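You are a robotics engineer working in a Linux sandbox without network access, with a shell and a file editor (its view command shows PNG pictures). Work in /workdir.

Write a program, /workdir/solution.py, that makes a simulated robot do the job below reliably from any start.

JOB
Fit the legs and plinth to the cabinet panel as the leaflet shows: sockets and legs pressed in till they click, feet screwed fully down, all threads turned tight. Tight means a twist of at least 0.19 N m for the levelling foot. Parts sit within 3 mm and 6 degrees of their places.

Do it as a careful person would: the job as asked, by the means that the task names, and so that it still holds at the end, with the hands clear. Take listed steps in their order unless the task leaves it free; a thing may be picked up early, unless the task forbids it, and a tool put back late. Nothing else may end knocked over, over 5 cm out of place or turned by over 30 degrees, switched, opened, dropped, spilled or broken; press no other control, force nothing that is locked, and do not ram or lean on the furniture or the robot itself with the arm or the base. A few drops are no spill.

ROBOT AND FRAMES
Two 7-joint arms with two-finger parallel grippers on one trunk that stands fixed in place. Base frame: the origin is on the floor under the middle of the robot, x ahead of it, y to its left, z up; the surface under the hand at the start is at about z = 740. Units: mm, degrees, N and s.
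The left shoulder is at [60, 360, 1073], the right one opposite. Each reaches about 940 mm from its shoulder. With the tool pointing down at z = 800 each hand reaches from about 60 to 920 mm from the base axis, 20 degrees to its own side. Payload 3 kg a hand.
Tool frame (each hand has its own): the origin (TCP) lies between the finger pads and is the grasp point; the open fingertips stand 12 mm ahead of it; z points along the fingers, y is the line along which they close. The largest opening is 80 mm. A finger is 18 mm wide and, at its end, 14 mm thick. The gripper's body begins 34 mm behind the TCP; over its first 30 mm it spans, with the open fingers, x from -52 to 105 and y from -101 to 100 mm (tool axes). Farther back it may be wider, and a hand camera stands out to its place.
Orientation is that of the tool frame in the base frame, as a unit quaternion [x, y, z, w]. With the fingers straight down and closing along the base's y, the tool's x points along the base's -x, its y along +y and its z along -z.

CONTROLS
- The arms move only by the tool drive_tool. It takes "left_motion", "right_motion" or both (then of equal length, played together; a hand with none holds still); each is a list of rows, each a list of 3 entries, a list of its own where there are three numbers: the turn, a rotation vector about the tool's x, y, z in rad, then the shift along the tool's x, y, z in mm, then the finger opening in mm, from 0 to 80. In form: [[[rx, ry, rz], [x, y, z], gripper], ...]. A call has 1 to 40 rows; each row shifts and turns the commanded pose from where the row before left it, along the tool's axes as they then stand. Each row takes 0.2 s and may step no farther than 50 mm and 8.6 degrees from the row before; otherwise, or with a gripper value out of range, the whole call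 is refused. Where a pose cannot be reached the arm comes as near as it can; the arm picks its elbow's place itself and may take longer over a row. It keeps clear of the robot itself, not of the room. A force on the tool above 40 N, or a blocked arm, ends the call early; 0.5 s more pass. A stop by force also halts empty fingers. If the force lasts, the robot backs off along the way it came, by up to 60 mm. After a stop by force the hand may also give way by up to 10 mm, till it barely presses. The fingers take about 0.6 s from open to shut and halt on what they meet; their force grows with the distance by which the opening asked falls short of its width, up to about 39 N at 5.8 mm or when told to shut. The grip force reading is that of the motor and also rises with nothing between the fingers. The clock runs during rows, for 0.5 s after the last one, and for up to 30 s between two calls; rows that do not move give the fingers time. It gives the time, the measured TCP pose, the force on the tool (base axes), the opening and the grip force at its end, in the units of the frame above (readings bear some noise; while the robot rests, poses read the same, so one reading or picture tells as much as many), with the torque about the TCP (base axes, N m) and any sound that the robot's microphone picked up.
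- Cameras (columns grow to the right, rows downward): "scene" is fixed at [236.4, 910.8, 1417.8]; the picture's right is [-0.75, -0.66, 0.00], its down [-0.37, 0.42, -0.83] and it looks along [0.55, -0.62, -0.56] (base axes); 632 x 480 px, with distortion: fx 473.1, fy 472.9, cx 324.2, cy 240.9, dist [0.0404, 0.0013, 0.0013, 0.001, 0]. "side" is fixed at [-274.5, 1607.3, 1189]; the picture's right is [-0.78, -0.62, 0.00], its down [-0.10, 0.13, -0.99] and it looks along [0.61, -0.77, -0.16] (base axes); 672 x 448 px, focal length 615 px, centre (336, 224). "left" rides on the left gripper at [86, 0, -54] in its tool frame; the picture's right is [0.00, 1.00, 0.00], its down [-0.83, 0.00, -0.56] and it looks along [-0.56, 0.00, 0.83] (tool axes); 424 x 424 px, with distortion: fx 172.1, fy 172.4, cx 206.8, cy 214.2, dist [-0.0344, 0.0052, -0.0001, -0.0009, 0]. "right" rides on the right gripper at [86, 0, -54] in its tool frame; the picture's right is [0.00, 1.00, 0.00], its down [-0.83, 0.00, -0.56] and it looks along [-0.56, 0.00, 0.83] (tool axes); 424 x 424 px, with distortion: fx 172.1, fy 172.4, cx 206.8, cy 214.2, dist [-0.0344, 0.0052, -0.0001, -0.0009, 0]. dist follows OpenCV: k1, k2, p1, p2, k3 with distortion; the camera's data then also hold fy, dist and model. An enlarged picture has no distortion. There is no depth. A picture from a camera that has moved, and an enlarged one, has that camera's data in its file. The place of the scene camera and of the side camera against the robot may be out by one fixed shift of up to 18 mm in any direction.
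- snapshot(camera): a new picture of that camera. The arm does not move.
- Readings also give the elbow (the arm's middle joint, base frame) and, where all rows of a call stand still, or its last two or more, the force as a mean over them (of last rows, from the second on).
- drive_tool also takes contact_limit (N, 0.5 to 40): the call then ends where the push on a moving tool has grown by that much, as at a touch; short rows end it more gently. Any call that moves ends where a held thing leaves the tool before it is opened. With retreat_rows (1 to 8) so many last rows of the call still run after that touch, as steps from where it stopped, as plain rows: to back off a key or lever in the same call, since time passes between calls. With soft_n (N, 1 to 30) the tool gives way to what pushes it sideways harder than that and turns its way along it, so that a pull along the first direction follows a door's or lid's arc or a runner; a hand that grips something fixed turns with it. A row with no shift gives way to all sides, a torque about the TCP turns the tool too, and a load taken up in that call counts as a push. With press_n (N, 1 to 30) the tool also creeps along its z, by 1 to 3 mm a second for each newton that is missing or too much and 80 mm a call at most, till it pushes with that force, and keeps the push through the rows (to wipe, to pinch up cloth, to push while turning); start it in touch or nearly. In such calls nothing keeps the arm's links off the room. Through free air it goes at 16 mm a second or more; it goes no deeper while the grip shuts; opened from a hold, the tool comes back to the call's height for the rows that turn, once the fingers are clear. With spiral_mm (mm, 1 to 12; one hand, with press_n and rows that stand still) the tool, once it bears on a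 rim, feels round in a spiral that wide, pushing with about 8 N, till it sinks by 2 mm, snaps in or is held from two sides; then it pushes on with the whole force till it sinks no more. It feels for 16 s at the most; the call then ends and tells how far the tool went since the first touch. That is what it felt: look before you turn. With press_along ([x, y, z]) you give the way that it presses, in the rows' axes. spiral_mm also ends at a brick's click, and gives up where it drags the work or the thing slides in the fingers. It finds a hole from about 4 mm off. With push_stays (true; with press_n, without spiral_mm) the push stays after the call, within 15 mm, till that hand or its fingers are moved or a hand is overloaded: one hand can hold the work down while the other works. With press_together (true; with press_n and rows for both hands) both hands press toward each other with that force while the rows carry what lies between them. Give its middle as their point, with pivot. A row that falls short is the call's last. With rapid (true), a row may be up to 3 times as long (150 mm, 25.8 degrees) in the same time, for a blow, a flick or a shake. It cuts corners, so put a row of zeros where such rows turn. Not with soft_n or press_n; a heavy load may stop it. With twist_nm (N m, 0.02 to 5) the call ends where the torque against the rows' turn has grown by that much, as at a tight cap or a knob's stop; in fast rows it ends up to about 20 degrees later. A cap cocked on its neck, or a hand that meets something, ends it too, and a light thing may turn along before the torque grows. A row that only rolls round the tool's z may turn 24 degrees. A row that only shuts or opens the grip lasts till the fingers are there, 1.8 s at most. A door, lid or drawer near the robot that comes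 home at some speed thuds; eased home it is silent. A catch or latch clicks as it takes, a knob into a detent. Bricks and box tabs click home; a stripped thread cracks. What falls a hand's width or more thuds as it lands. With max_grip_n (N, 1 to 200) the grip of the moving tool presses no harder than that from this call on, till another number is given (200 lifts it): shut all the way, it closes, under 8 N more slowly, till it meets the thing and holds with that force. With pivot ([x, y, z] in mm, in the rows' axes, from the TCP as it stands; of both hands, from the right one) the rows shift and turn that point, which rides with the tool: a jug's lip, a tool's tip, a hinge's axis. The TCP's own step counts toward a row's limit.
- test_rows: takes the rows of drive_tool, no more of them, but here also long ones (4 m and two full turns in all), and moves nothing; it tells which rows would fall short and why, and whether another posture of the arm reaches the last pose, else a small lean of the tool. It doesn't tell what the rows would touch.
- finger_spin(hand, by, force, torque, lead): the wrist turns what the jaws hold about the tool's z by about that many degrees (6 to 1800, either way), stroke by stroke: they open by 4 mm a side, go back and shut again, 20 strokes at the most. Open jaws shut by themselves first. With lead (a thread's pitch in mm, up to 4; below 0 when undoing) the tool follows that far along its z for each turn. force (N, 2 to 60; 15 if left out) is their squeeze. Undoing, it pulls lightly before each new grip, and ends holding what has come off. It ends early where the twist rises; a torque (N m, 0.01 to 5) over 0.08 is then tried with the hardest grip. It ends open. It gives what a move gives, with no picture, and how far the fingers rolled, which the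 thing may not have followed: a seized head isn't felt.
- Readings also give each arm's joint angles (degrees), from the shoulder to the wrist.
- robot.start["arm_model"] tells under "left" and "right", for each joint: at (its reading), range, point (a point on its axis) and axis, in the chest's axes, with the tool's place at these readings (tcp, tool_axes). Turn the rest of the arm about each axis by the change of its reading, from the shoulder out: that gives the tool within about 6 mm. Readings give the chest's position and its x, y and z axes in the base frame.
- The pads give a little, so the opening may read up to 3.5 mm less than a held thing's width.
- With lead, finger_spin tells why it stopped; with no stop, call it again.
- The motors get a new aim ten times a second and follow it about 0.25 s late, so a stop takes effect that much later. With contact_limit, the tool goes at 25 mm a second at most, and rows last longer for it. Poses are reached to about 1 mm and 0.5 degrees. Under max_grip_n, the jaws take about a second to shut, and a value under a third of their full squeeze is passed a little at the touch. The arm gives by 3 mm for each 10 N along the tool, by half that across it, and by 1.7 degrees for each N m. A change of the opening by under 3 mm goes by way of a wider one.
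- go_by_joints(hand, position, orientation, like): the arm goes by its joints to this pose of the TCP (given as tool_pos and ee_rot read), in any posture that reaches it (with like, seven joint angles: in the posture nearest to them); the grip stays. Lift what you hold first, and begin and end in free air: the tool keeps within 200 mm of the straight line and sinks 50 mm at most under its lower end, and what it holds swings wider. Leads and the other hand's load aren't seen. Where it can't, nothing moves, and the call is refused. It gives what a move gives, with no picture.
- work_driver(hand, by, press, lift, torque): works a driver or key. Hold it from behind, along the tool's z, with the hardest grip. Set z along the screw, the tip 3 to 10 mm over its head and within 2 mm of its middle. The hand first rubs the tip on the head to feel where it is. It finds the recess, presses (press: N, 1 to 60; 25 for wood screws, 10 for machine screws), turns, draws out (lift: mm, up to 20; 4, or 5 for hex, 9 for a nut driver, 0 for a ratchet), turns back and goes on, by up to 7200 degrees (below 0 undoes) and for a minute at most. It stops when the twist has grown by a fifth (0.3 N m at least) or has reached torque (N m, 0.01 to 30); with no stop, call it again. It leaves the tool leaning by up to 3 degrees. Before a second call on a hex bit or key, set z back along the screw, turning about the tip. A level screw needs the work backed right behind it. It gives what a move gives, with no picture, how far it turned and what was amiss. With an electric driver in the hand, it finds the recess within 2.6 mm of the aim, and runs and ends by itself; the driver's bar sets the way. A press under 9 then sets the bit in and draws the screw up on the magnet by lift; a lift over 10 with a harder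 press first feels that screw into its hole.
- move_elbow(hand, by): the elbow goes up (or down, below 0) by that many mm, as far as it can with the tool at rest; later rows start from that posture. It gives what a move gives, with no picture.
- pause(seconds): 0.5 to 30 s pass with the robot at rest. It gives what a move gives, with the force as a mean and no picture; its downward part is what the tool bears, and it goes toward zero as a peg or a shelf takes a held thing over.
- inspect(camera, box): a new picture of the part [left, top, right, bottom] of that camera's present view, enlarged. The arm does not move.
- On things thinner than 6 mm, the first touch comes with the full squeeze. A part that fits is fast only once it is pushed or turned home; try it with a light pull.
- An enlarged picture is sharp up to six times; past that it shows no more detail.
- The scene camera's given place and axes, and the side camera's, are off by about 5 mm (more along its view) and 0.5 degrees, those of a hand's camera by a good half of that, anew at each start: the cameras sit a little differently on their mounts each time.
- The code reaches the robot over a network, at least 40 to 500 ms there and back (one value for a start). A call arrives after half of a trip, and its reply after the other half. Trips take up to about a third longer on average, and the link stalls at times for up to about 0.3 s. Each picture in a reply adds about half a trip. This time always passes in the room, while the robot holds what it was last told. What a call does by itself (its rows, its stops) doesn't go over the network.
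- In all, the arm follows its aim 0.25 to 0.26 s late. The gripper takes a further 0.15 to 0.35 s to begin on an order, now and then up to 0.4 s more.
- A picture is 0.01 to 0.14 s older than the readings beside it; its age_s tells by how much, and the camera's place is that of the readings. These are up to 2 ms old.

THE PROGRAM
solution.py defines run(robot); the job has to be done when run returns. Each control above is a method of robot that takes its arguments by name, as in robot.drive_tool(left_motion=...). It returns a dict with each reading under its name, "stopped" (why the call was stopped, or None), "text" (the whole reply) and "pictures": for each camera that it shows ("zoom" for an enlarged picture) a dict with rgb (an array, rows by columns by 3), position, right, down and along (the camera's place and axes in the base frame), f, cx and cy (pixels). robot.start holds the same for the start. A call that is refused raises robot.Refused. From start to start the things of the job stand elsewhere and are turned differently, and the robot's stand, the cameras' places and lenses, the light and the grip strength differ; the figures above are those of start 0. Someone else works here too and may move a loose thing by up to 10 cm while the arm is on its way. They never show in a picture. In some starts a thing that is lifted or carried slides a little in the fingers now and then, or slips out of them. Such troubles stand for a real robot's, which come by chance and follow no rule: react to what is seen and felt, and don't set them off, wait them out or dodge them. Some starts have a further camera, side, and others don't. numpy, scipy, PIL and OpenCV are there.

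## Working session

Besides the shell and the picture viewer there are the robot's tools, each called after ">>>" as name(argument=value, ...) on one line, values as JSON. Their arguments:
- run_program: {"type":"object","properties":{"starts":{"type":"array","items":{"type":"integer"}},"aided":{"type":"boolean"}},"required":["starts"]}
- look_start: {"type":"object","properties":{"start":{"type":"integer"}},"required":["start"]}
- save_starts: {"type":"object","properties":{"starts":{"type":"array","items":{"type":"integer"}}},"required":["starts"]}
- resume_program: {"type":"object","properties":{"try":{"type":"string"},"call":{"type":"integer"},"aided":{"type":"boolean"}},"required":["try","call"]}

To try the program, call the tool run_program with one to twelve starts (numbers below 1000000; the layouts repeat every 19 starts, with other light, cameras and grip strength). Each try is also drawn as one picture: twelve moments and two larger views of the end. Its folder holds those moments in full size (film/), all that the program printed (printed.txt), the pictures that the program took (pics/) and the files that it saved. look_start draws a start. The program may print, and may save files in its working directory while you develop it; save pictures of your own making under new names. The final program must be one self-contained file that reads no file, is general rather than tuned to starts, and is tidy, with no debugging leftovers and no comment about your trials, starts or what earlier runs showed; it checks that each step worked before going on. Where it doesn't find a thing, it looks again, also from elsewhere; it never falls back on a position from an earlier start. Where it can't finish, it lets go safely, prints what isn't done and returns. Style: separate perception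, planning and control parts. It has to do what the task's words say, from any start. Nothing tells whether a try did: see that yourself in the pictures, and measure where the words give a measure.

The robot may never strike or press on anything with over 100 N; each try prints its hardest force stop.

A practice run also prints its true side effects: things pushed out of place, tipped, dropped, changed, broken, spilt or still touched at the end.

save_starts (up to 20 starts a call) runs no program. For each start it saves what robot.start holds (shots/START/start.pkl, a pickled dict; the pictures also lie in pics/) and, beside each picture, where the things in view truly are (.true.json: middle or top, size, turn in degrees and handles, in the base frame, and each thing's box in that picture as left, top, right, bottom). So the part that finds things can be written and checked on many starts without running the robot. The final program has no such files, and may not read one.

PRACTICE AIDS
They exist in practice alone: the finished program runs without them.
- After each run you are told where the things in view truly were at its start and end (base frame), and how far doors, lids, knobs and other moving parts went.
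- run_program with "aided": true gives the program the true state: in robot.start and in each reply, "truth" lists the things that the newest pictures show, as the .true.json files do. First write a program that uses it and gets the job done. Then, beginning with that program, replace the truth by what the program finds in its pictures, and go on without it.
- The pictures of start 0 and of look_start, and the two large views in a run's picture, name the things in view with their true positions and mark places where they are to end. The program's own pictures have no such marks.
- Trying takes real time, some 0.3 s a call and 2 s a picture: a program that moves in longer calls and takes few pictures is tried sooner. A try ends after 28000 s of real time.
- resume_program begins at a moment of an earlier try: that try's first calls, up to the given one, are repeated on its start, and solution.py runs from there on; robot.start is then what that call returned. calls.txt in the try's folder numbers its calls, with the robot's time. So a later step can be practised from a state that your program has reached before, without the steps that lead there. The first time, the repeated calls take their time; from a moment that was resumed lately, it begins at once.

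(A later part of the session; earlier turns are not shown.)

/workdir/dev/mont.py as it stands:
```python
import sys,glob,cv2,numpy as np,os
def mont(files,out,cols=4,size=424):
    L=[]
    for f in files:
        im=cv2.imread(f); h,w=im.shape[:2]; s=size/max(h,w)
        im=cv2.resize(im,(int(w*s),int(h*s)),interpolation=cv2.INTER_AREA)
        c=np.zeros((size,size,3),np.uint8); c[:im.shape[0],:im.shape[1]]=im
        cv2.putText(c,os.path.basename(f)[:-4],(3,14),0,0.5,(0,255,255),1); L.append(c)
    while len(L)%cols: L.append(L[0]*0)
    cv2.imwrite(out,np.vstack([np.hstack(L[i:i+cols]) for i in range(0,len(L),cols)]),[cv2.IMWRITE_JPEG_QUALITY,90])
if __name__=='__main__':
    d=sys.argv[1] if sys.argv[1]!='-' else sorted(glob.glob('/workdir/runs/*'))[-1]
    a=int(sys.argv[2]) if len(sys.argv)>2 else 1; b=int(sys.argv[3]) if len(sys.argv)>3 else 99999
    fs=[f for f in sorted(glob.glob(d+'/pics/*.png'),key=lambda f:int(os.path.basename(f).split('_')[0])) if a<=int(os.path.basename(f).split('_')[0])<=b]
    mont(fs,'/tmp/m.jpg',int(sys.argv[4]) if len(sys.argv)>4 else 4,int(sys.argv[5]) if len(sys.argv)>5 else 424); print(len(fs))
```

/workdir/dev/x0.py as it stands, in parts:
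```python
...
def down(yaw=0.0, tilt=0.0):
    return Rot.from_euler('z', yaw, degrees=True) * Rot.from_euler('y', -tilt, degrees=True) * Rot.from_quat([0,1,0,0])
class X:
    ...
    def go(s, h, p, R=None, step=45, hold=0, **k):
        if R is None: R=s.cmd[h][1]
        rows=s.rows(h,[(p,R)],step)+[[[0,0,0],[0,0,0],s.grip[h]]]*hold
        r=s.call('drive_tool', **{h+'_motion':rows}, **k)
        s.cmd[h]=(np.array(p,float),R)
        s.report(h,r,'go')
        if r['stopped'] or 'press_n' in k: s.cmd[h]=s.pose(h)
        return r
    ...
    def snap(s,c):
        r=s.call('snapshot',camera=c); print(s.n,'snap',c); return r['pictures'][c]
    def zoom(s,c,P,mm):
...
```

```bash
cd /workdir/dev; cat > e1.py <<'EOF'
import json, builtins
def look(P,yaw,h,ahead=15,tilt=0):
    R=down(yaw,tilt); u=np.array([np.cos(np.radians(yaw)),np.sin(np.radians(yaw)),0])
    cam=np.array(P,float)-u*h*np.tan(np.radians(ahead+tilt))+[0,0,h]
    return cam-R.apply([86,0,-54]),R
def run(robot):
    global print
    print=lambda *a,**k:None
    x=X(robot); L='left'; Rr='right'
    T=robot.start['truth']; json.dump(T,open('truth.json','w'))
    pn=[t for t in T if 'panel' in t['name']][0]
    x.go(L,[600,450,1020],down(0))
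    for p in ([650,-300,1000],[730,-150,1000],[660,-20,1000]):
        x.go(Rr,p,down(0),hold=1); x.snap(Rr)
    x.go(Rr,[420,-520,1080],down(0))
    for p in ([660,520,1000],[760,380,1000],[680,200,1000]):
        x.go(L,p,down(0),hold=1); x.snap(L)
    for yaw,h,tilt in ((-70,210,0),(0,200,15),(90,230,-15),(150,210,0)):
        x.go(L,*look([*pn['centre'][:2],758],yaw,h,20,tilt),hold=2); x.snap(L)
    x.go(L,*look([695,430,788],90,165,10),hold=2); x.zoom(L,[695,430,775],110)
    x.go(L,[611,430,840],down(90),hold=2); x.zoom(L,[611,430,775],110)
    x.go(L,[611,430,940],down(90))
    x.go(L,[613,530,910],down(0),hold=2); x.zoom(L,[613,530,815],150)
    x.go(L,[600,450,1020],down(0))
    x.go(Rr,[600,-100,1000],down(0))
    for t in T:
        if 'clip' in t['name'] or ('foot' in t['name'] and t['centre'][0]<830):
            c=t['centre']; p,R=look([c[0],c[1],760],0,210,25); 
            x.go(Rr,p,R,hold=2); x.zoom(Rr,c,120)
EOF
cat x0.py e1.py > ../solution.py
```

```text
(no output)
```

>>> run_program(starts=[0,1,2,4,5,6,8,11,12,14,15,17], aided=true)

```text
start 0: the program ran to its end; ended at 58 s after 41 calls; force stops 0; side effects: none; picture: runs/011_start0/film.png
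truly, at the start (base frame, mm): cabinet bottom panel middle [765.0, 187.0, 749.0], turned -80.0 degrees; plinth clip middle [579.0, -23.0, 749.0], turned -91.0 degrees; plinth clip middle [586.0, -149.0, 749.0], turned -93.0 degrees; cabinet plinth middle [732.0, -207.0, 816.0], turned -90.0 degrees; leg socket middle [611.0, 430.0, 767.0], turned -90.0 degrees; leg tube middle [613.0, 530.0, 806.0], turned -90.0 degrees; levelling foot middle [697.0, -37.0, 762.0], turned -77.0 degrees; leg socket middle [695.0, 430.0, 767.0], turned -90.0 degrees; leg tube middle [689.0, 530.0, 806.0], turned -90.0 degrees; levelling foot middle [711.0, -141.0, 762.0], turned -85.0 degrees; leg socket middle [779.0, 430.0, 767.0], turned -90.0 degrees; leg tube middle [765.0, 530.0, 806.0], turned -90.0 degrees; levelling foot middle [842.0, -39.0, 762.0], turned -101.0 degrees; leg socket middle [863.0, 430.0, 767.0], turned -90.0 degrees; leg tube middle [841.0, 530.0, 806.0], turned -90.0 degrees; levelling foot middle [821.0, -125.0, 762.0], turned -77.0 degrees
truly, at the end (base frame, mm): cabinet bottom panel middle [765.0, 187.0, 749.0], turned -80.0 degrees; plinth clip middle [579.0, -23.0, 749.0], turned -91.0 degrees; plinth clip middle [586.0, -149.0, 749.0], turned -93.0 degrees; cabinet plinth middle [732.0, -207.0, 816.0], turned -90.0 degrees; leg socket middle [611.0, 430.0, 767.0], turned -90.0 degrees; leg tube middle [613.0, 530.0, 806.0], turned -90.0 degrees; levelling foot middle [697.0, -37.0, 762.0], turned -77.0 degrees; leg socket middle [695.0, 430.0, 767.0], turned -90.0 degrees; leg tube middle [689.0, 530.0, 806.0], turned -90.0 degrees; levelling foot middle [711.0, -141.0, 762.0], turned -85.0 degrees; leg socket middle [779.0, 430.0, 767.0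], turned -90.0 degrees; leg tube middle [765.0, 530.0, 806.0], turned -90.0 degrees; levelling foot middle [842.0, -39.0, 762.0], turned -101.0 degrees; leg socket middle [863.0, 430.0, 767.0], turned -90.0 degrees; leg tube middle [841.0, 530.0, 806.0], turned -90.0 degrees; levelling foot middle [821.0, -125.0, 762.0], turned -77.0 degrees

start 1: the program ran to its end; ended at 55 s after 41 calls; force stops 0; side effects: none; picture: runs/011_start1/film.png
truly, at the start (base frame, mm): cabinet bottom panel middle [797.0, 197.0, 749.0], turned -83.0 degrees; plinth clip middle [588.0, -37.0, 749.0], turned -70.0 degrees; plinth clip middle [590.0, -133.0, 749.0], turned -101.0 degrees; cabinet plinth middle [732.0, -207.0, 816.0], turned -90.0 degrees; leg socket middle [611.0, 430.0, 767.0], turned -90.0 degrees; leg tube middle [613.0, 530.0, 806.0], turned -90.0 degrees; levelling foot middle [594.0, 101.0, 762.0], turned -82.0 degrees; leg socket middle [695.0, 430.0, 767.0], turned -90.0 degrees; leg tube middle [689.0, 530.0, 806.0], turned -90.0 degrees; levelling foot middle [687.0, -21.0, 762.0], turned -90.0 degrees; leg socket middle [779.0, 430.0, 767.0], turned -90.0 degrees; leg tube middle [765.0, 530.0, 806.0], turned -90.0 degrees; levelling foot middle [816.0, -23.0, 762.0], turned -88.0 degrees; leg socket middle [863.0, 430.0, 767.0], turned -90.0 degrees; leg tube middle [841.0, 530.0, 806.0], turned -90.0 degrees; levelling foot middle [898.0, -105.0, 762.0], turned -127.0 degrees
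truly, at the end (base frame, mm): cabinet bottom panel middle [797.0, 197.0, 749.0], turned -83.0 degrees; plinth clip middle [588.0, -37.0, 749.0], turned -70.0 degrees; plinth clip middle [590.0, -133.0, 749.0], turned -101.0 degrees; cabinet plinth middle [732.0, -207.0, 816.0], turned -90.0 degrees; leg socket middle [611.0, 430.0, 767.0], turned -90.0 degrees; leg tube middle [613.0, 530.0, 806.0], turned -90.0 degrees; levelling foot middle [594.0, 101.0, 762.0], turned -82.0 degrees; leg socket middle [695.0, 430.0, 767.0], turned -90.0 degrees; leg tube middle [689.0, 530.0, 807.0], turned -90.0 degrees; levelling foot middle [687.0, -21.0, 762.0], turned -90.0 degrees; leg socket middle [779.0, 430.0, 767.0], turned -90.0 degrees; leg tube middle [765.0, 530.0, 806.0], turned -90.0 degrees; levelling foot middle [816.0, -23.0, 762.0], turned -88.0 degrees; leg socket middle [863.0, 430.0, 767.0], turned -90.0 degrees; leg tube middle [841.0, 530.0, 806.0], turned -90.0 degrees; levelling foot middle [898.0, -105.0, 762.0], turned -127.0 degrees

start 2: the program ran to its end; ended at 59 s after 41 calls; force stops 0; side effects: none; picture: runs/011_start2/film.png
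truly, at the start (base frame, mm): cabinet bottom panel middle [737.0, 215.0, 749.0], turned -97.0 degrees; plinth clip middle [587.0, -17.0, 749.0], turned -76.0 degrees; plinth clip middle [589.0, -142.0, 749.0], turned -101.0 degrees; cabinet plinth middle [732.0, -207.0, 816.0], turned -90.0 degrees; leg socket middle [611.0, 430.0, 767.0], turned -90.0 degrees; leg tube middle [613.0, 530.0, 806.0], turned -90.0 degrees; levelling foot middle [711.0, -35.0, 762.0], turned -125.0 degrees; leg socket middle [695.0, 430.0, 767.0], turned -90.0 degrees; leg tube middle [689.0, 530.0, 806.0], turned -90.0 degrees; levelling foot middle [700.0, -127.0, 762.0], turned -82.0 degrees; leg socket middle [779.0, 430.0, 767.0], turned -90.0 degrees; leg tube middle [765.0, 530.0, 806.0], turned -90.0 degrees; levelling foot middle [791.0, -39.0, 762.0], turned -89.0 degrees; leg socket middle [863.0, 430.0, 767.0], turned -90.0 degrees; leg tube middle [841.0, 530.0, 806.0], turned -90.0 degrees; levelling foot middle [872.0, -106.0, 762.0], turned -117.0 degrees
truly, at the end (base frame, mm): cabinet bottom panel middle [737.0, 215.0, 749.0], turned -97.0 degrees; plinth clip middle [587.0, -17.0, 749.0], turned -76.0 degrees; plinth clip middle [589.0, -142.0, 749.0], turned -101.0 degrees; cabinet plinth middle [732.0, -207.0, 816.0], turned -90.0 degrees; leg socket middle [611.0, 430.0, 767.0], turned -90.0 degrees; leg tube middle [613.0, 530.0, 806.0], turned -90.0 degrees; levelling foot middle [711.0, -35.0, 762.0], turned -125.0 degrees; leg socket middle [695.0, 430.0, 767.0], turned -90.0 degrees; leg tube middle [689.0, 530.0, 806.0], turned -90.0 degrees; levelling foot middle [700.0, -127.0, 762.0], turned -82.0 degrees; leg socket middle [779.0, 430.0, 767.0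], turned -90.0 degrees; leg tube middle [765.0, 530.0, 806.0], turned -90.0 degrees; levelling foot middle [791.0, -39.0, 762.0], turned -89.0 degrees; leg socket middle [863.0, 430.0, 767.0], turned -90.0 degrees; leg tube middle [841.0, 530.0, 806.0], turned -90.0 degrees; levelling foot middle [872.0, -106.0, 762.0], turned -117.0 degrees

start 4: the program ran to its end; ended at 57 s after 41 calls; force stops 0; side effects: none; picture: runs/011_start4/film.png
truly, at the start (base frame, mm): cabinet bottom panel middle [738.0, 176.0, 749.0], turned -89.0 degrees; plinth clip middle [577.0, -4.0, 749.0], turned -87.0 degrees; plinth clip middle [610.0, -89.0, 749.0], turned -74.0 degrees; cabinet plinth middle [732.0, -207.0, 816.0], turned -90.0 degrees; leg socket middle [611.0, 430.0, 767.0], turned -90.0 degrees; leg tube middle [613.0, 530.0, 806.0], turned -90.0 degrees; levelling foot middle [685.0, -23.0, 762.0], turned -92.0 degrees; leg socket middle [695.0, 430.0, 767.0], turned -90.0 degrees; leg tube middle [689.0, 530.0, 806.0], turned -90.0 degrees; levelling foot middle [688.0, -98.0, 762.0], turned -79.0 degrees; leg socket middle [779.0, 430.0, 767.0], turned -90.0 degrees; leg tube middle [765.0, 530.0, 806.0], turned -90.0 degrees; levelling foot middle [770.0, -30.0, 762.0], turned -86.0 degrees; leg socket middle [863.0, 430.0, 767.0], turned -90.0 degrees; leg tube middle [841.0, 530.0, 806.0], turned -90.0 degrees; levelling foot middle [835.0, -146.0, 762.0], turned -70.0 degrees
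truly, at the end (base frame, mm): cabinet bottom panel middle [738.0, 176.0, 749.0], turned -89.0 degrees; plinth clip middle [577.0, -4.0, 749.0], turned -87.0 degrees; plinth clip middle [610.0, -89.0, 749.0], turned -74.0 degrees; cabinet plinth middle [732.0, -207.0, 816.0], turned -90.0 degrees; leg socket middle [611.0, 430.0, 767.0], turned -90.0 degrees; leg tube middle [613.0, 530.0, 806.0], turned -90.0 degrees; levelling foot middle [685.0, -23.0, 762.0], turned -92.0 degrees; leg socket middle [695.0, 430.0, 767.0], turned -90.0 degrees; leg tube middle [689.0, 530.0, 806.0], turned -90.0 degrees; levelling foot middle [688.0, -98.0, 762.0], turned -79.0 degrees; leg socket middle [779.0, 430.0, 767.0], turned -90.0 degrees; leg tube middle [765.0, 530.0, 806.0], turned -90.0 degrees; levelling foot middle [770.0, -30.0, 762.0], turned -86.0 degrees; leg socket middle [863.0, 430.0, 767.0], turned -90.0 degrees; leg tube middle [841.0, 530.0, 806.0], turned -90.0 degrees; levelling foot middle [835.0, -146.0, 762.0], turned -70.0 degrees

start 5: the program ran to its end; ended at 53 s after 41 calls; force stops 0; side effects: none; picture: runs/011_start5/film.png
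truly, at the start (base frame, mm): cabinet bottom panel middle [800.0, 189.0, 749.0], turned -96.0 degrees; plinth clip middle [585.0, -5.0, 749.0], turned -107.0 degrees; plinth clip middle [595.0, -138.0, 749.0], turned -62.0 degrees; cabinet plinth middle [732.0, -207.0, 816.0], turned -90.0 degrees; leg socket middle [611.0, 430.0, 767.0], turned -90.0 degrees; leg tube middle [613.0, 530.0, 806.0], turned -90.0 degrees; levelling foot middle [603.0, 105.0, 762.0], turned -70.0 degrees; leg socket middle [695.0, 430.0, 767.0], turned -90.0 degrees; leg tube middle [689.0, 530.0, 806.0], turned -90.0 degrees; levelling foot middle [720.0, -124.0, 762.0], turned -94.0 degrees; leg socket middle [779.0, 430.0, 767.0], turned -90.0 degrees; leg tube middle [765.0, 530.0, 806.0], turned -90.0 degrees; levelling foot middle [716.0, -26.0, 762.0], turned -95.0 degrees; leg socket middle [863.0, 430.0, 767.0], turned -90.0 degrees; leg tube middle [841.0, 530.0, 806.0], turned -90.0 degrees; levelling foot middle [904.0, -130.0, 762.0], turned -56.0 degrees
truly, at the end (base frame, mm): cabinet bottom panel middle [800.0, 189.0, 749.0], turned -96.0 degrees; plinth clip middle [585.0, -5.0, 749.0], turned -107.0 degrees; plinth clip middle [595.0, -138.0, 749.0], turned -62.0 degrees; cabinet plinth middle [732.0, -207.0, 816.0], turned -90.0 degrees; leg socket middle [611.0, 430.0, 767.0], turned -90.0 degrees; leg tube middle [613.0, 530.0, 806.0], turned -90.0 degrees; levelling foot middle [603.0, 105.0, 762.0], turned -70.0 degrees; leg socket middle [695.0, 430.0, 767.0], turned -90.0 degrees; leg tube middle [689.0, 530.0, 806.0], turned -90.0 degrees; levelling foot middle [720.0, -124.0, 762.0], turned -94.0 degrees; leg socket middle [779.0, 430.0, 767.0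], turned -90.0 degrees; leg tube middle [765.0, 530.0, 806.0], turned -90.0 degrees; levelling foot middle [716.0, -26.0, 762.0], turned -95.0 degrees; leg socket middle [863.0, 430.0, 767.0], turned -90.0 degrees; leg tube middle [841.0, 530.0, 806.0], turned -90.0 degrees; levelling foot middle [904.0, -130.0, 762.0], turned -56.0 degrees

start 6: the program ran to its end; ended at 52 s after 41 calls; force stops 0; side effects: none; picture: runs/011_start6/film.png
truly, at the start (base frame, mm): cabinet bottom panel middle [805.0, 175.0, 749.0], turned -89.0 degrees; plinth clip middle [600.0, 77.0, 749.0], turned -128.0 degrees; plinth clip middle [598.0, -38.0, 749.0], turned -100.0 degrees; cabinet plinth middle [732.0, -207.0, 816.0], turned -90.0 degrees; leg socket middle [611.0, 430.0, 767.0], turned -90.0 degrees; leg tube middle [613.0, 530.0, 806.0], turned -90.0 degrees; levelling foot middle [697.0, -29.0, 762.0], turned -107.0 degrees; leg socket middle [695.0, 430.0, 767.0], turned -90.0 degrees; leg tube middle [689.0, 530.0, 806.0], turned -90.0 degrees; levelling foot middle [710.0, -126.0, 762.0], turned -91.0 degrees; leg socket middle [779.0, 430.0, 767.0], turned -90.0 degrees; leg tube middle [765.0, 530.0, 806.0], turned -90.0 degrees; levelling foot middle [780.0, -34.0, 762.0], turned -101.0 degrees; leg socket middle [863.0, 430.0, 767.0], turned -90.0 degrees; leg tube middle [841.0, 530.0, 806.0], turned -90.0 degrees; levelling foot middle [891.0, -44.0, 762.0], turned -71.0 degrees
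truly, at the end (base frame, mm): cabinet bottom panel middle [805.0, 175.0, 749.0], turned -89.0 degrees; plinth clip middle [600.0, 77.0, 749.0], turned -128.0 degrees; plinth clip middle [598.0, -38.0, 749.0], turned -100.0 degrees; cabinet plinth middle [732.0, -207.0, 816.0], turned -90.0 degrees; leg socket middle [611.0, 430.0, 767.0], turned -90.0 degrees; leg tube middle [613.0, 530.0, 806.0], turned -90.0 degrees; levelling foot middle [697.0, -29.0, 762.0], turned -107.0 degrees; leg socket middle [695.0, 430.0, 767.0], turned -90.0 degrees; leg tube middle [689.0, 530.0, 806.0], turned -90.0 degrees; levelling foot middle [710.0, -126.0, 762.0], turned -91.0 degrees; leg socket middle [779.0, 430.0, 767.0], turned -90.0 degrees; leg tube middle [765.0, 530.0, 806.0], turned -90.0 degrees; levelling foot middle [780.0, -34.0, 762.0], turned -101.0 degrees; leg socket middle [863.0, 430.0, 767.0], turned -90.0 degrees; leg tube middle [841.0, 530.0, 806.0], turned -90.0 degrees; levelling foot middle [891.0, -44.0, 762.0], turned -71.0 degrees

start 8: the program ran to its end; ended at 67 s after 43 calls; force stops 1, the hardest at 40 N; side effects: none; picture: runs/011_start8/film.png
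truly, at the start (base frame, mm): cabinet bottom panel middle [810.0, 202.0, 749.0], turned -82.0 degrees; plinth clip middle [589.0, -8.0, 749.0], turned -90.0 degrees; plinth clip middle [575.0, -117.0, 749.0], turned -88.0 degrees; cabinet plinth middle [732.0, -207.0, 816.0], turned -90.0 degrees; leg socket middle [611.0, 430.0, 767.0], turned -90.0 degrees; leg tube middle [613.0, 530.0, 806.0], turned -90.0 degrees; levelling foot middle [611.0, 74.0, 762.0], turned -111.0 degrees; leg socket middle [695.0, 430.0, 767.0], turned -90.0 degrees; leg tube middle [689.0, 530.0, 806.0], turned -90.0 degrees; levelling foot middle [681.0, -134.0, 762.0], turned -103.0 degrees; leg socket middle [779.0, 430.0, 767.0], turned -90.0 degrees; leg tube middle [765.0, 530.0, 806.0], turned -90.0 degrees; levelling foot middle [800.0, -23.0, 762.0], turned -75.0 degrees; leg socket middle [863.0, 430.0, 767.0], turned -90.0 degrees; leg tube middle [841.0, 530.0, 806.0], turned -90.0 degrees; levelling foot middle [693.0, -38.0, 762.0], turned -87.0 degrees
truly, at the end (base frame, mm): cabinet bottom panel middle [810.0, 202.0, 749.0], turned -82.0 degrees; plinth clip middle [589.0, -8.0, 749.0], turned -90.0 degrees; plinth clip middle [575.0, -117.0, 749.0], turned -88.0 degrees; cabinet plinth middle [732.0, -207.0, 816.0], turned -90.0 degrees; leg socket middle [611.0, 430.0, 767.0], turned -90.0 degrees; leg tube middle [613.0, 530.0, 807.0], turned -90.0 degrees; levelling foot middle [611.0, 74.0, 762.0], turned -111.0 degrees; leg socket middle [695.0, 430.0, 767.0], turned -90.0 degrees; leg tube middle [689.0, 530.0, 806.0], turned -90.0 degrees; levelling foot middle [681.0, -134.0, 762.0], turned -103.0 degrees; leg socket middle [779.0, 430.0, 767.0],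 turned -90.0 degrees; leg tube middle [765.0, 530.0, 806.0], turned -90.0 degrees; levelling foot middle [800.0, -23.0, 762.0], turned -75.0 degrees; leg socket middle [863.0, 430.0, 767.0], turned -90.0 degrees; leg tube middle [841.0, 530.0, 806.0], turned -90.0 degrees; levelling foot middle [693.0, -38.0, 762.0], turned -87.0 degrees

start 11: the program ran to its end; ended at 55 s after 41 calls; force stops 0; side effects: none; picture: runs/011_start11/film.png
truly, at the start (base frame, mm): cabinet bottom panel middle [759.0, 192.0, 749.0], turned -76.0 degrees; plinth clip middle [614.0, -32.0, 749.0], turned -105.0 degrees; plinth clip middle [611.0, -141.0, 749.0], turned -91.0 degrees; cabinet plinth middle [732.0, -207.0, 816.0], turned -90.0 degrees; leg socket middle [611.0, 430.0, 767.0], turned -90.0 degrees; leg tube middle [613.0, 530.0, 806.0], turned -90.0 degrees; levelling foot middle [701.0, -37.0, 762.0], turned -83.0 degrees; leg socket middle [695.0, 430.0, 767.0], turned -90.0 degrees; leg tube middle [689.0, 530.0, 806.0], turned -90.0 degrees; levelling foot middle [686.0, -133.0, 762.0], turned -73.0 degrees; leg socket middle [779.0, 430.0, 767.0], turned -90.0 degrees; leg tube middle [765.0, 530.0, 806.0], turned -90.0 degrees; levelling foot middle [793.0, -32.0, 762.0], turned -93.0 degrees; leg socket middle [863.0, 430.0, 767.0], turned -90.0 degrees; leg tube middle [841.0, 530.0, 806.0], turned -90.0 degrees; levelling foot middle [878.0, -143.0, 762.0], turned -88.0 degrees
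truly, at the end (base frame, mm): cabinet bottom panel middle [759.0, 192.0, 749.0], turned -76.0 degrees; plinth clip middle [614.0, -32.0, 749.0], turned -105.0 degrees; plinth clip middle [611.0, -141.0, 749.0], turned -91.0 degrees; cabinet plinth middle [732.0, -207.0, 816.0], turned -90.0 degrees; leg socket middle [611.0, 430.0, 767.0], turned -90.0 degrees; leg tube middle [613.0, 530.0, 806.0], turned -90.0 degrees; levelling foot middle [701.0, -37.0, 762.0], turned -83.0 degrees; leg socket middle [695.0, 430.0, 767.0], turned -90.0 degrees; leg tube middle [689.0, 530.0, 806.0], turned -90.0 degrees; levelling foot middle [686.0, -133.0, 762.0], turned -73.0 degrees; leg socket middle [779.0, 430.0, 767.0], turned -90.0 degrees; leg tube middle [765.0, 530.0, 806.0], turned -90.0 degrees; levelling foot middle [793.0, -32.0, 762.0], turned -93.0 degrees; leg socket middle [863.0, 430.0, 767.0], turned -90.0 degrees; leg tube middle [841.0, 530.0, 806.0], turned -90.0 degrees; levelling foot middle [878.0, -143.0, 762.0], turned -88.0 degrees

start 12: the program ran to its end; ended at 53 s after 39 calls; force stops 0; side effects: none; picture: runs/011_start12/film.png
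truly, at the start (base frame, mm): cabinet bottom panel middle [795.0, 231.0, 749.0], turned -90.0 degrees; plinth clip middle [604.0, 92.0, 749.0], turned -90.0 degrees; plinth clip middle [606.0, -17.0, 749.0], turned -93.0 degrees; cabinet plinth middle [732.0, -207.0, 816.0], turned -90.0 degrees; leg socket middle [611.0, 430.0, 767.0], turned -90.0 degrees; leg tube middle [613.0, 530.0, 806.0], turned -90.0 degrees; levelling foot middle [705.0, -19.0, 762.0], turned -91.0 degrees; leg socket middle [695.0, 430.0, 767.0], turned -90.0 degrees; leg tube middle [689.0, 530.0, 806.0], turned -90.0 degrees; levelling foot middle [713.0, -123.0, 762.0], turned -111.0 degrees; leg socket middle [779.0, 430.0, 767.0], turned -90.0 degrees; leg tube middle [765.0, 530.0, 806.0], turned -90.0 degrees; levelling foot middle [842.0, 23.0, 762.0], turned -93.0 degrees; leg socket middle [863.0, 430.0, 767.0], turned -90.0 degrees; leg tube middle [841.0, 530.0, 806.0], turned -90.0 degrees; levelling foot middle [873.0, -63.0, 762.0], turned -86.0 degrees
truly, at the end (base frame, mm): cabinet bottom panel middle [795.0, 231.0, 749.0], turned -90.0 degrees; plinth clip middle [604.0, 92.0, 749.0], turned -90.0 degrees; plinth clip middle [606.0, -17.0, 749.0], turned -93.0 degrees; cabinet plinth middle [732.0, -207.0, 816.0], turned -90.0 degrees; leg socket middle [611.0, 430.0, 767.0], turned -90.0 degrees; leg tube middle [613.0, 530.0, 806.0], turned -90.0 degrees; levelling foot middle [705.0, -19.0, 762.0], turned -91.0 degrees; leg socket middle [695.0, 430.0, 767.0], turned -90.0 degrees; leg tube middle [689.0, 530.0, 807.0], turned -90.0 degrees; levelling foot middle [713.0, -123.0, 762.0], turned -111.0 degrees; leg socket middle [779.0, 430.0, 767.0], turned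 -90.0 degrees; leg tube middle [765.0, 530.0, 806.0], turned -90.0 degrees; levelling foot middle [842.0, 23.0, 762.0], turned -93.0 degrees; leg socket middle [863.0, 430.0, 767.0], turned -90.0 degrees; leg tube middle [841.0, 530.0, 806.0], turned -90.0 degrees; levelling foot middle [873.0, -63.0, 762.0], turned -86.0 degrees

start 14: the program ran to its end; ended at 63 s after 43 calls; force stops 0; side effects: none; picture: runs/011_start14/film.png
truly, at the start (base frame, mm): cabinet bottom panel middle [797.0, 216.0, 749.0], turned -93.0 degrees; plinth clip middle [595.0, -13.0, 749.0], turned -115.0 degrees; plinth clip middle [644.0, -128.0, 749.0], turned -87.0 degrees; cabinet plinth middle [732.0, -207.0, 816.0], turned -90.0 degrees; leg socket middle [611.0, 430.0, 767.0], turned -90.0 degrees; leg tube middle [613.0, 530.0, 806.0], turned -90.0 degrees; levelling foot middle [700.0, -38.0, 762.0], turned -105.0 degrees; leg socket middle [695.0, 430.0, 767.0], turned -90.0 degrees; leg tube middle [689.0, 530.0, 806.0], turned -90.0 degrees; levelling foot middle [716.0, -115.0, 762.0], turned -91.0 degrees; leg socket middle [779.0, 430.0, 767.0], turned -90.0 degrees; leg tube middle [765.0, 530.0, 806.0], turned -90.0 degrees; levelling foot middle [816.0, -35.0, 762.0], turned -102.0 degrees; leg socket middle [863.0, 430.0, 767.0], turned -90.0 degrees; leg tube middle [841.0, 530.0, 806.0], turned -90.0 degrees; levelling foot middle [810.0, -124.0, 762.0], turned -96.0 degrees
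truly, at the end (base frame, mm): cabinet bottom panel middle [797.0, 216.0, 749.0], turned -93.0 degrees; plinth clip middle [595.0, -13.0, 749.0], turned -115.0 degrees; plinth clip middle [644.0, -128.0, 749.0], turned -87.0 degrees; cabinet plinth middle [732.0, -207.0, 816.0], turned -90.0 degrees; leg socket middle [611.0, 430.0, 767.0], turned -90.0 degrees; leg tube middle [613.0, 530.0, 806.0], turned -90.0 degrees; levelling foot middle [700.0, -38.0, 762.0], turned -105.0 degrees; leg socket middle [695.0, 430.0, 767.0], turned -90.0 degrees; leg tube middle [689.0, 530.0, 807.0], turned -90.0 degrees; levelling foot middle [716.0, -115.0, 762.0], turned -91.0 degrees; leg socket middle [779.0, 430.0, 767.0], turned -90.0 degrees; leg tube middle [765.0, 530.0, 806.0], turned -90.0 degrees; levelling foot middle [816.0, -35.0, 762.0], turned -102.0 degrees; leg socket middle [863.0, 430.0, 767.0], turned -90.0 degrees; leg tube middle [841.0, 530.0, 806.0], turned -90.0 degrees; levelling foot middle [810.0, -124.0, 762.0], turned -96.0 degrees

start 15: the program ran to its end; ended at 70 s after 41 calls; force stops 0; side effects: none; picture: runs/011_start15/film.png
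truly, at the start (base frame, mm): cabinet bottom panel middle [775.0, 194.0, 749.0], turned -77.0 degrees; plinth clip middle [595.0, -29.0, 749.0], turned -94.0 degrees; plinth clip middle [614.0, -126.0, 749.0], turned -100.0 degrees; cabinet plinth middle [732.0, -207.0, 816.0], turned -90.0 degrees; leg socket middle [611.0, 430.0, 767.0], turned -90.0 degrees; leg tube middle [613.0, 530.0, 806.0], turned -90.0 degrees; levelling foot middle [680.0, -28.0, 762.0], turned -95.0 degrees; leg socket middle [695.0, 430.0, 767.0], turned -90.0 degrees; leg tube middle [689.0, 530.0, 806.0], turned -90.0 degrees; levelling foot middle [698.0, -112.0, 762.0], turned -83.0 degrees; leg socket middle [779.0, 430.0, 767.0], turned -90.0 degrees; leg tube middle [765.0, 530.0, 806.0], turned -90.0 degrees; levelling foot middle [805.0, -35.0, 762.0], turned -70.0 degrees; leg socket middle [863.0, 430.0, 767.0], turned -90.0 degrees; leg tube middle [841.0, 530.0, 806.0], turned -90.0 degrees; levelling foot middle [892.0, -73.0, 762.0], turned -119.0 degrees
truly, at the end (base frame, mm): cabinet bottom panel middle [775.0, 194.0, 749.0], turned -77.0 degrees; plinth clip middle [595.0, -29.0, 749.0], turned -94.0 degrees; plinth clip middle [614.0, -126.0, 749.0], turned -100.0 degrees; cabinet plinth middle [732.0, -207.0, 816.0], turned -90.0 degrees; leg socket middle [611.0, 430.0, 767.0], turned -90.0 degrees; leg tube middle [613.0, 530.0, 806.0], turned -90.0 degrees; levelling foot middle [680.0, -28.0, 762.0], turned -95.0 degrees; leg socket middle [695.0, 430.0, 767.0], turned -90.0 degrees; leg tube middle [689.0, 530.0, 806.0], turned -90.0 degrees; levelling foot middle [698.0, -112.0, 762.0], turned -83.0 degrees; leg socket middle [779.0, 430.0, 767.0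], turned -90.0 degrees; leg tube middle [765.0, 530.0, 806.0], turned -90.0 degrees; levelling foot middle [805.0, -35.0, 762.0], turned -70.0 degrees; leg socket middle [863.0, 430.0, 767.0], turned -90.0 degrees; leg tube middle [841.0, 530.0, 806.0], turned -90.0 degrees; levelling foot middle [892.0, -73.0, 762.0], turned -119.0 degrees

start 17: the program ran to its end; ended at 54 s after 39 calls; force stops 0; side effects: none; picture: runs/011_start17/film.png
truly, at the start (base frame, mm): cabinet bottom panel middle [762.0, 203.0, 749.0], turned -107.0 degrees; plinth clip middle [746.0, -109.0, 749.0], turned -90.0 degrees; plinth clip middle [593.0, -96.0, 749.0], turned -104.0 degrees; cabinet plinth middle [732.0, -207.0, 816.0], turned -90.0 degrees; leg socket middle [611.0, 430.0, 767.0], turned -90.0 degrees; leg tube middle [613.0, 530.0, 806.0], turned -90.0 degrees; levelling foot middle [680.0, -20.0, 762.0], turned -89.0 degrees; leg socket middle [695.0, 430.0, 767.0], turned -90.0 degrees; leg tube middle [689.0, 530.0, 806.0], turned -90.0 degrees; levelling foot middle [678.0, -142.0, 762.0], turned -96.0 degrees; leg socket middle [779.0, 430.0, 767.0], turned -90.0 degrees; leg tube middle [765.0, 530.0, 806.0], turned -90.0 degrees; levelling foot middle [833.0, -30.0, 762.0], turned -101.0 degrees; leg socket middle [863.0, 430.0, 767.0], turned -90.0 degrees; leg tube middle [841.0, 530.0, 806.0], turned -90.0 degrees; levelling foot middle [877.0, -125.0, 762.0], turned -85.0 degrees
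truly, at the end (base frame, mm): cabinet bottom panel middle [762.0, 203.0, 749.0], turned -107.0 degrees; plinth clip middle [746.0, -109.0, 749.0], turned -90.0 degrees; plinth clip middle [593.0, -96.0, 749.0], turned -104.0 degrees; cabinet plinth middle [732.0, -207.0, 816.0], turned -90.0 degrees; leg socket middle [611.0, 430.0, 767.0], turned -90.0 degrees; leg tube middle [613.0, 530.0, 806.0], turned -90.0 degrees; levelling foot middle [680.0, -20.0, 762.0], turned -89.0 degrees; leg socket middle [695.0, 430.0, 767.0], turned -90.0 degrees; leg tube middle [689.0, 530.0, 806.0], turned -90.0 degrees; levelling foot middle [678.0, -142.0, 762.0], turned -96.0 degrees; leg socket middle [779.0, 430.0, 767.0], turned -90.0 degrees; leg tube middle [765.0, 530.0, 806.0], turned -90.0 degrees; levelling foot middle [833.0, -30.0, 762.0], turned -101.0 degrees; leg socket middle [863.0, 430.0, 767.0], turned -90.0 degrees; leg tube middle [841.0, 530.0, 806.0], turned -90.0 degrees; levelling foot middle [877.0, -125.0, 762.0], turned -85.0 degrees
```

```bash
cd /workdir; ls runs/011_start5 runs/011_start5/pics | grep -v json; python3 dev/mont.py runs/011_start5 1 999 6 320
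```

```text
runs/011_start5:
calls.txt
film
film.png
pics
printed.txt
solution.py

runs/011_start5/pics:
000_left.png
000_right.png
000_scene.png
000_side.png
003_right.png
005_right.png
008_right.png
012_left.png
014_left.png
016_left.png
019_left.png
021_left.png
024_left.png
026_left.png
029_zoom.png
031_zoom.png
035_zoom.png
040_zoom.png
042_zoom.png
045_zoom.png
047_zoom.png
049_zoom.png
18
```

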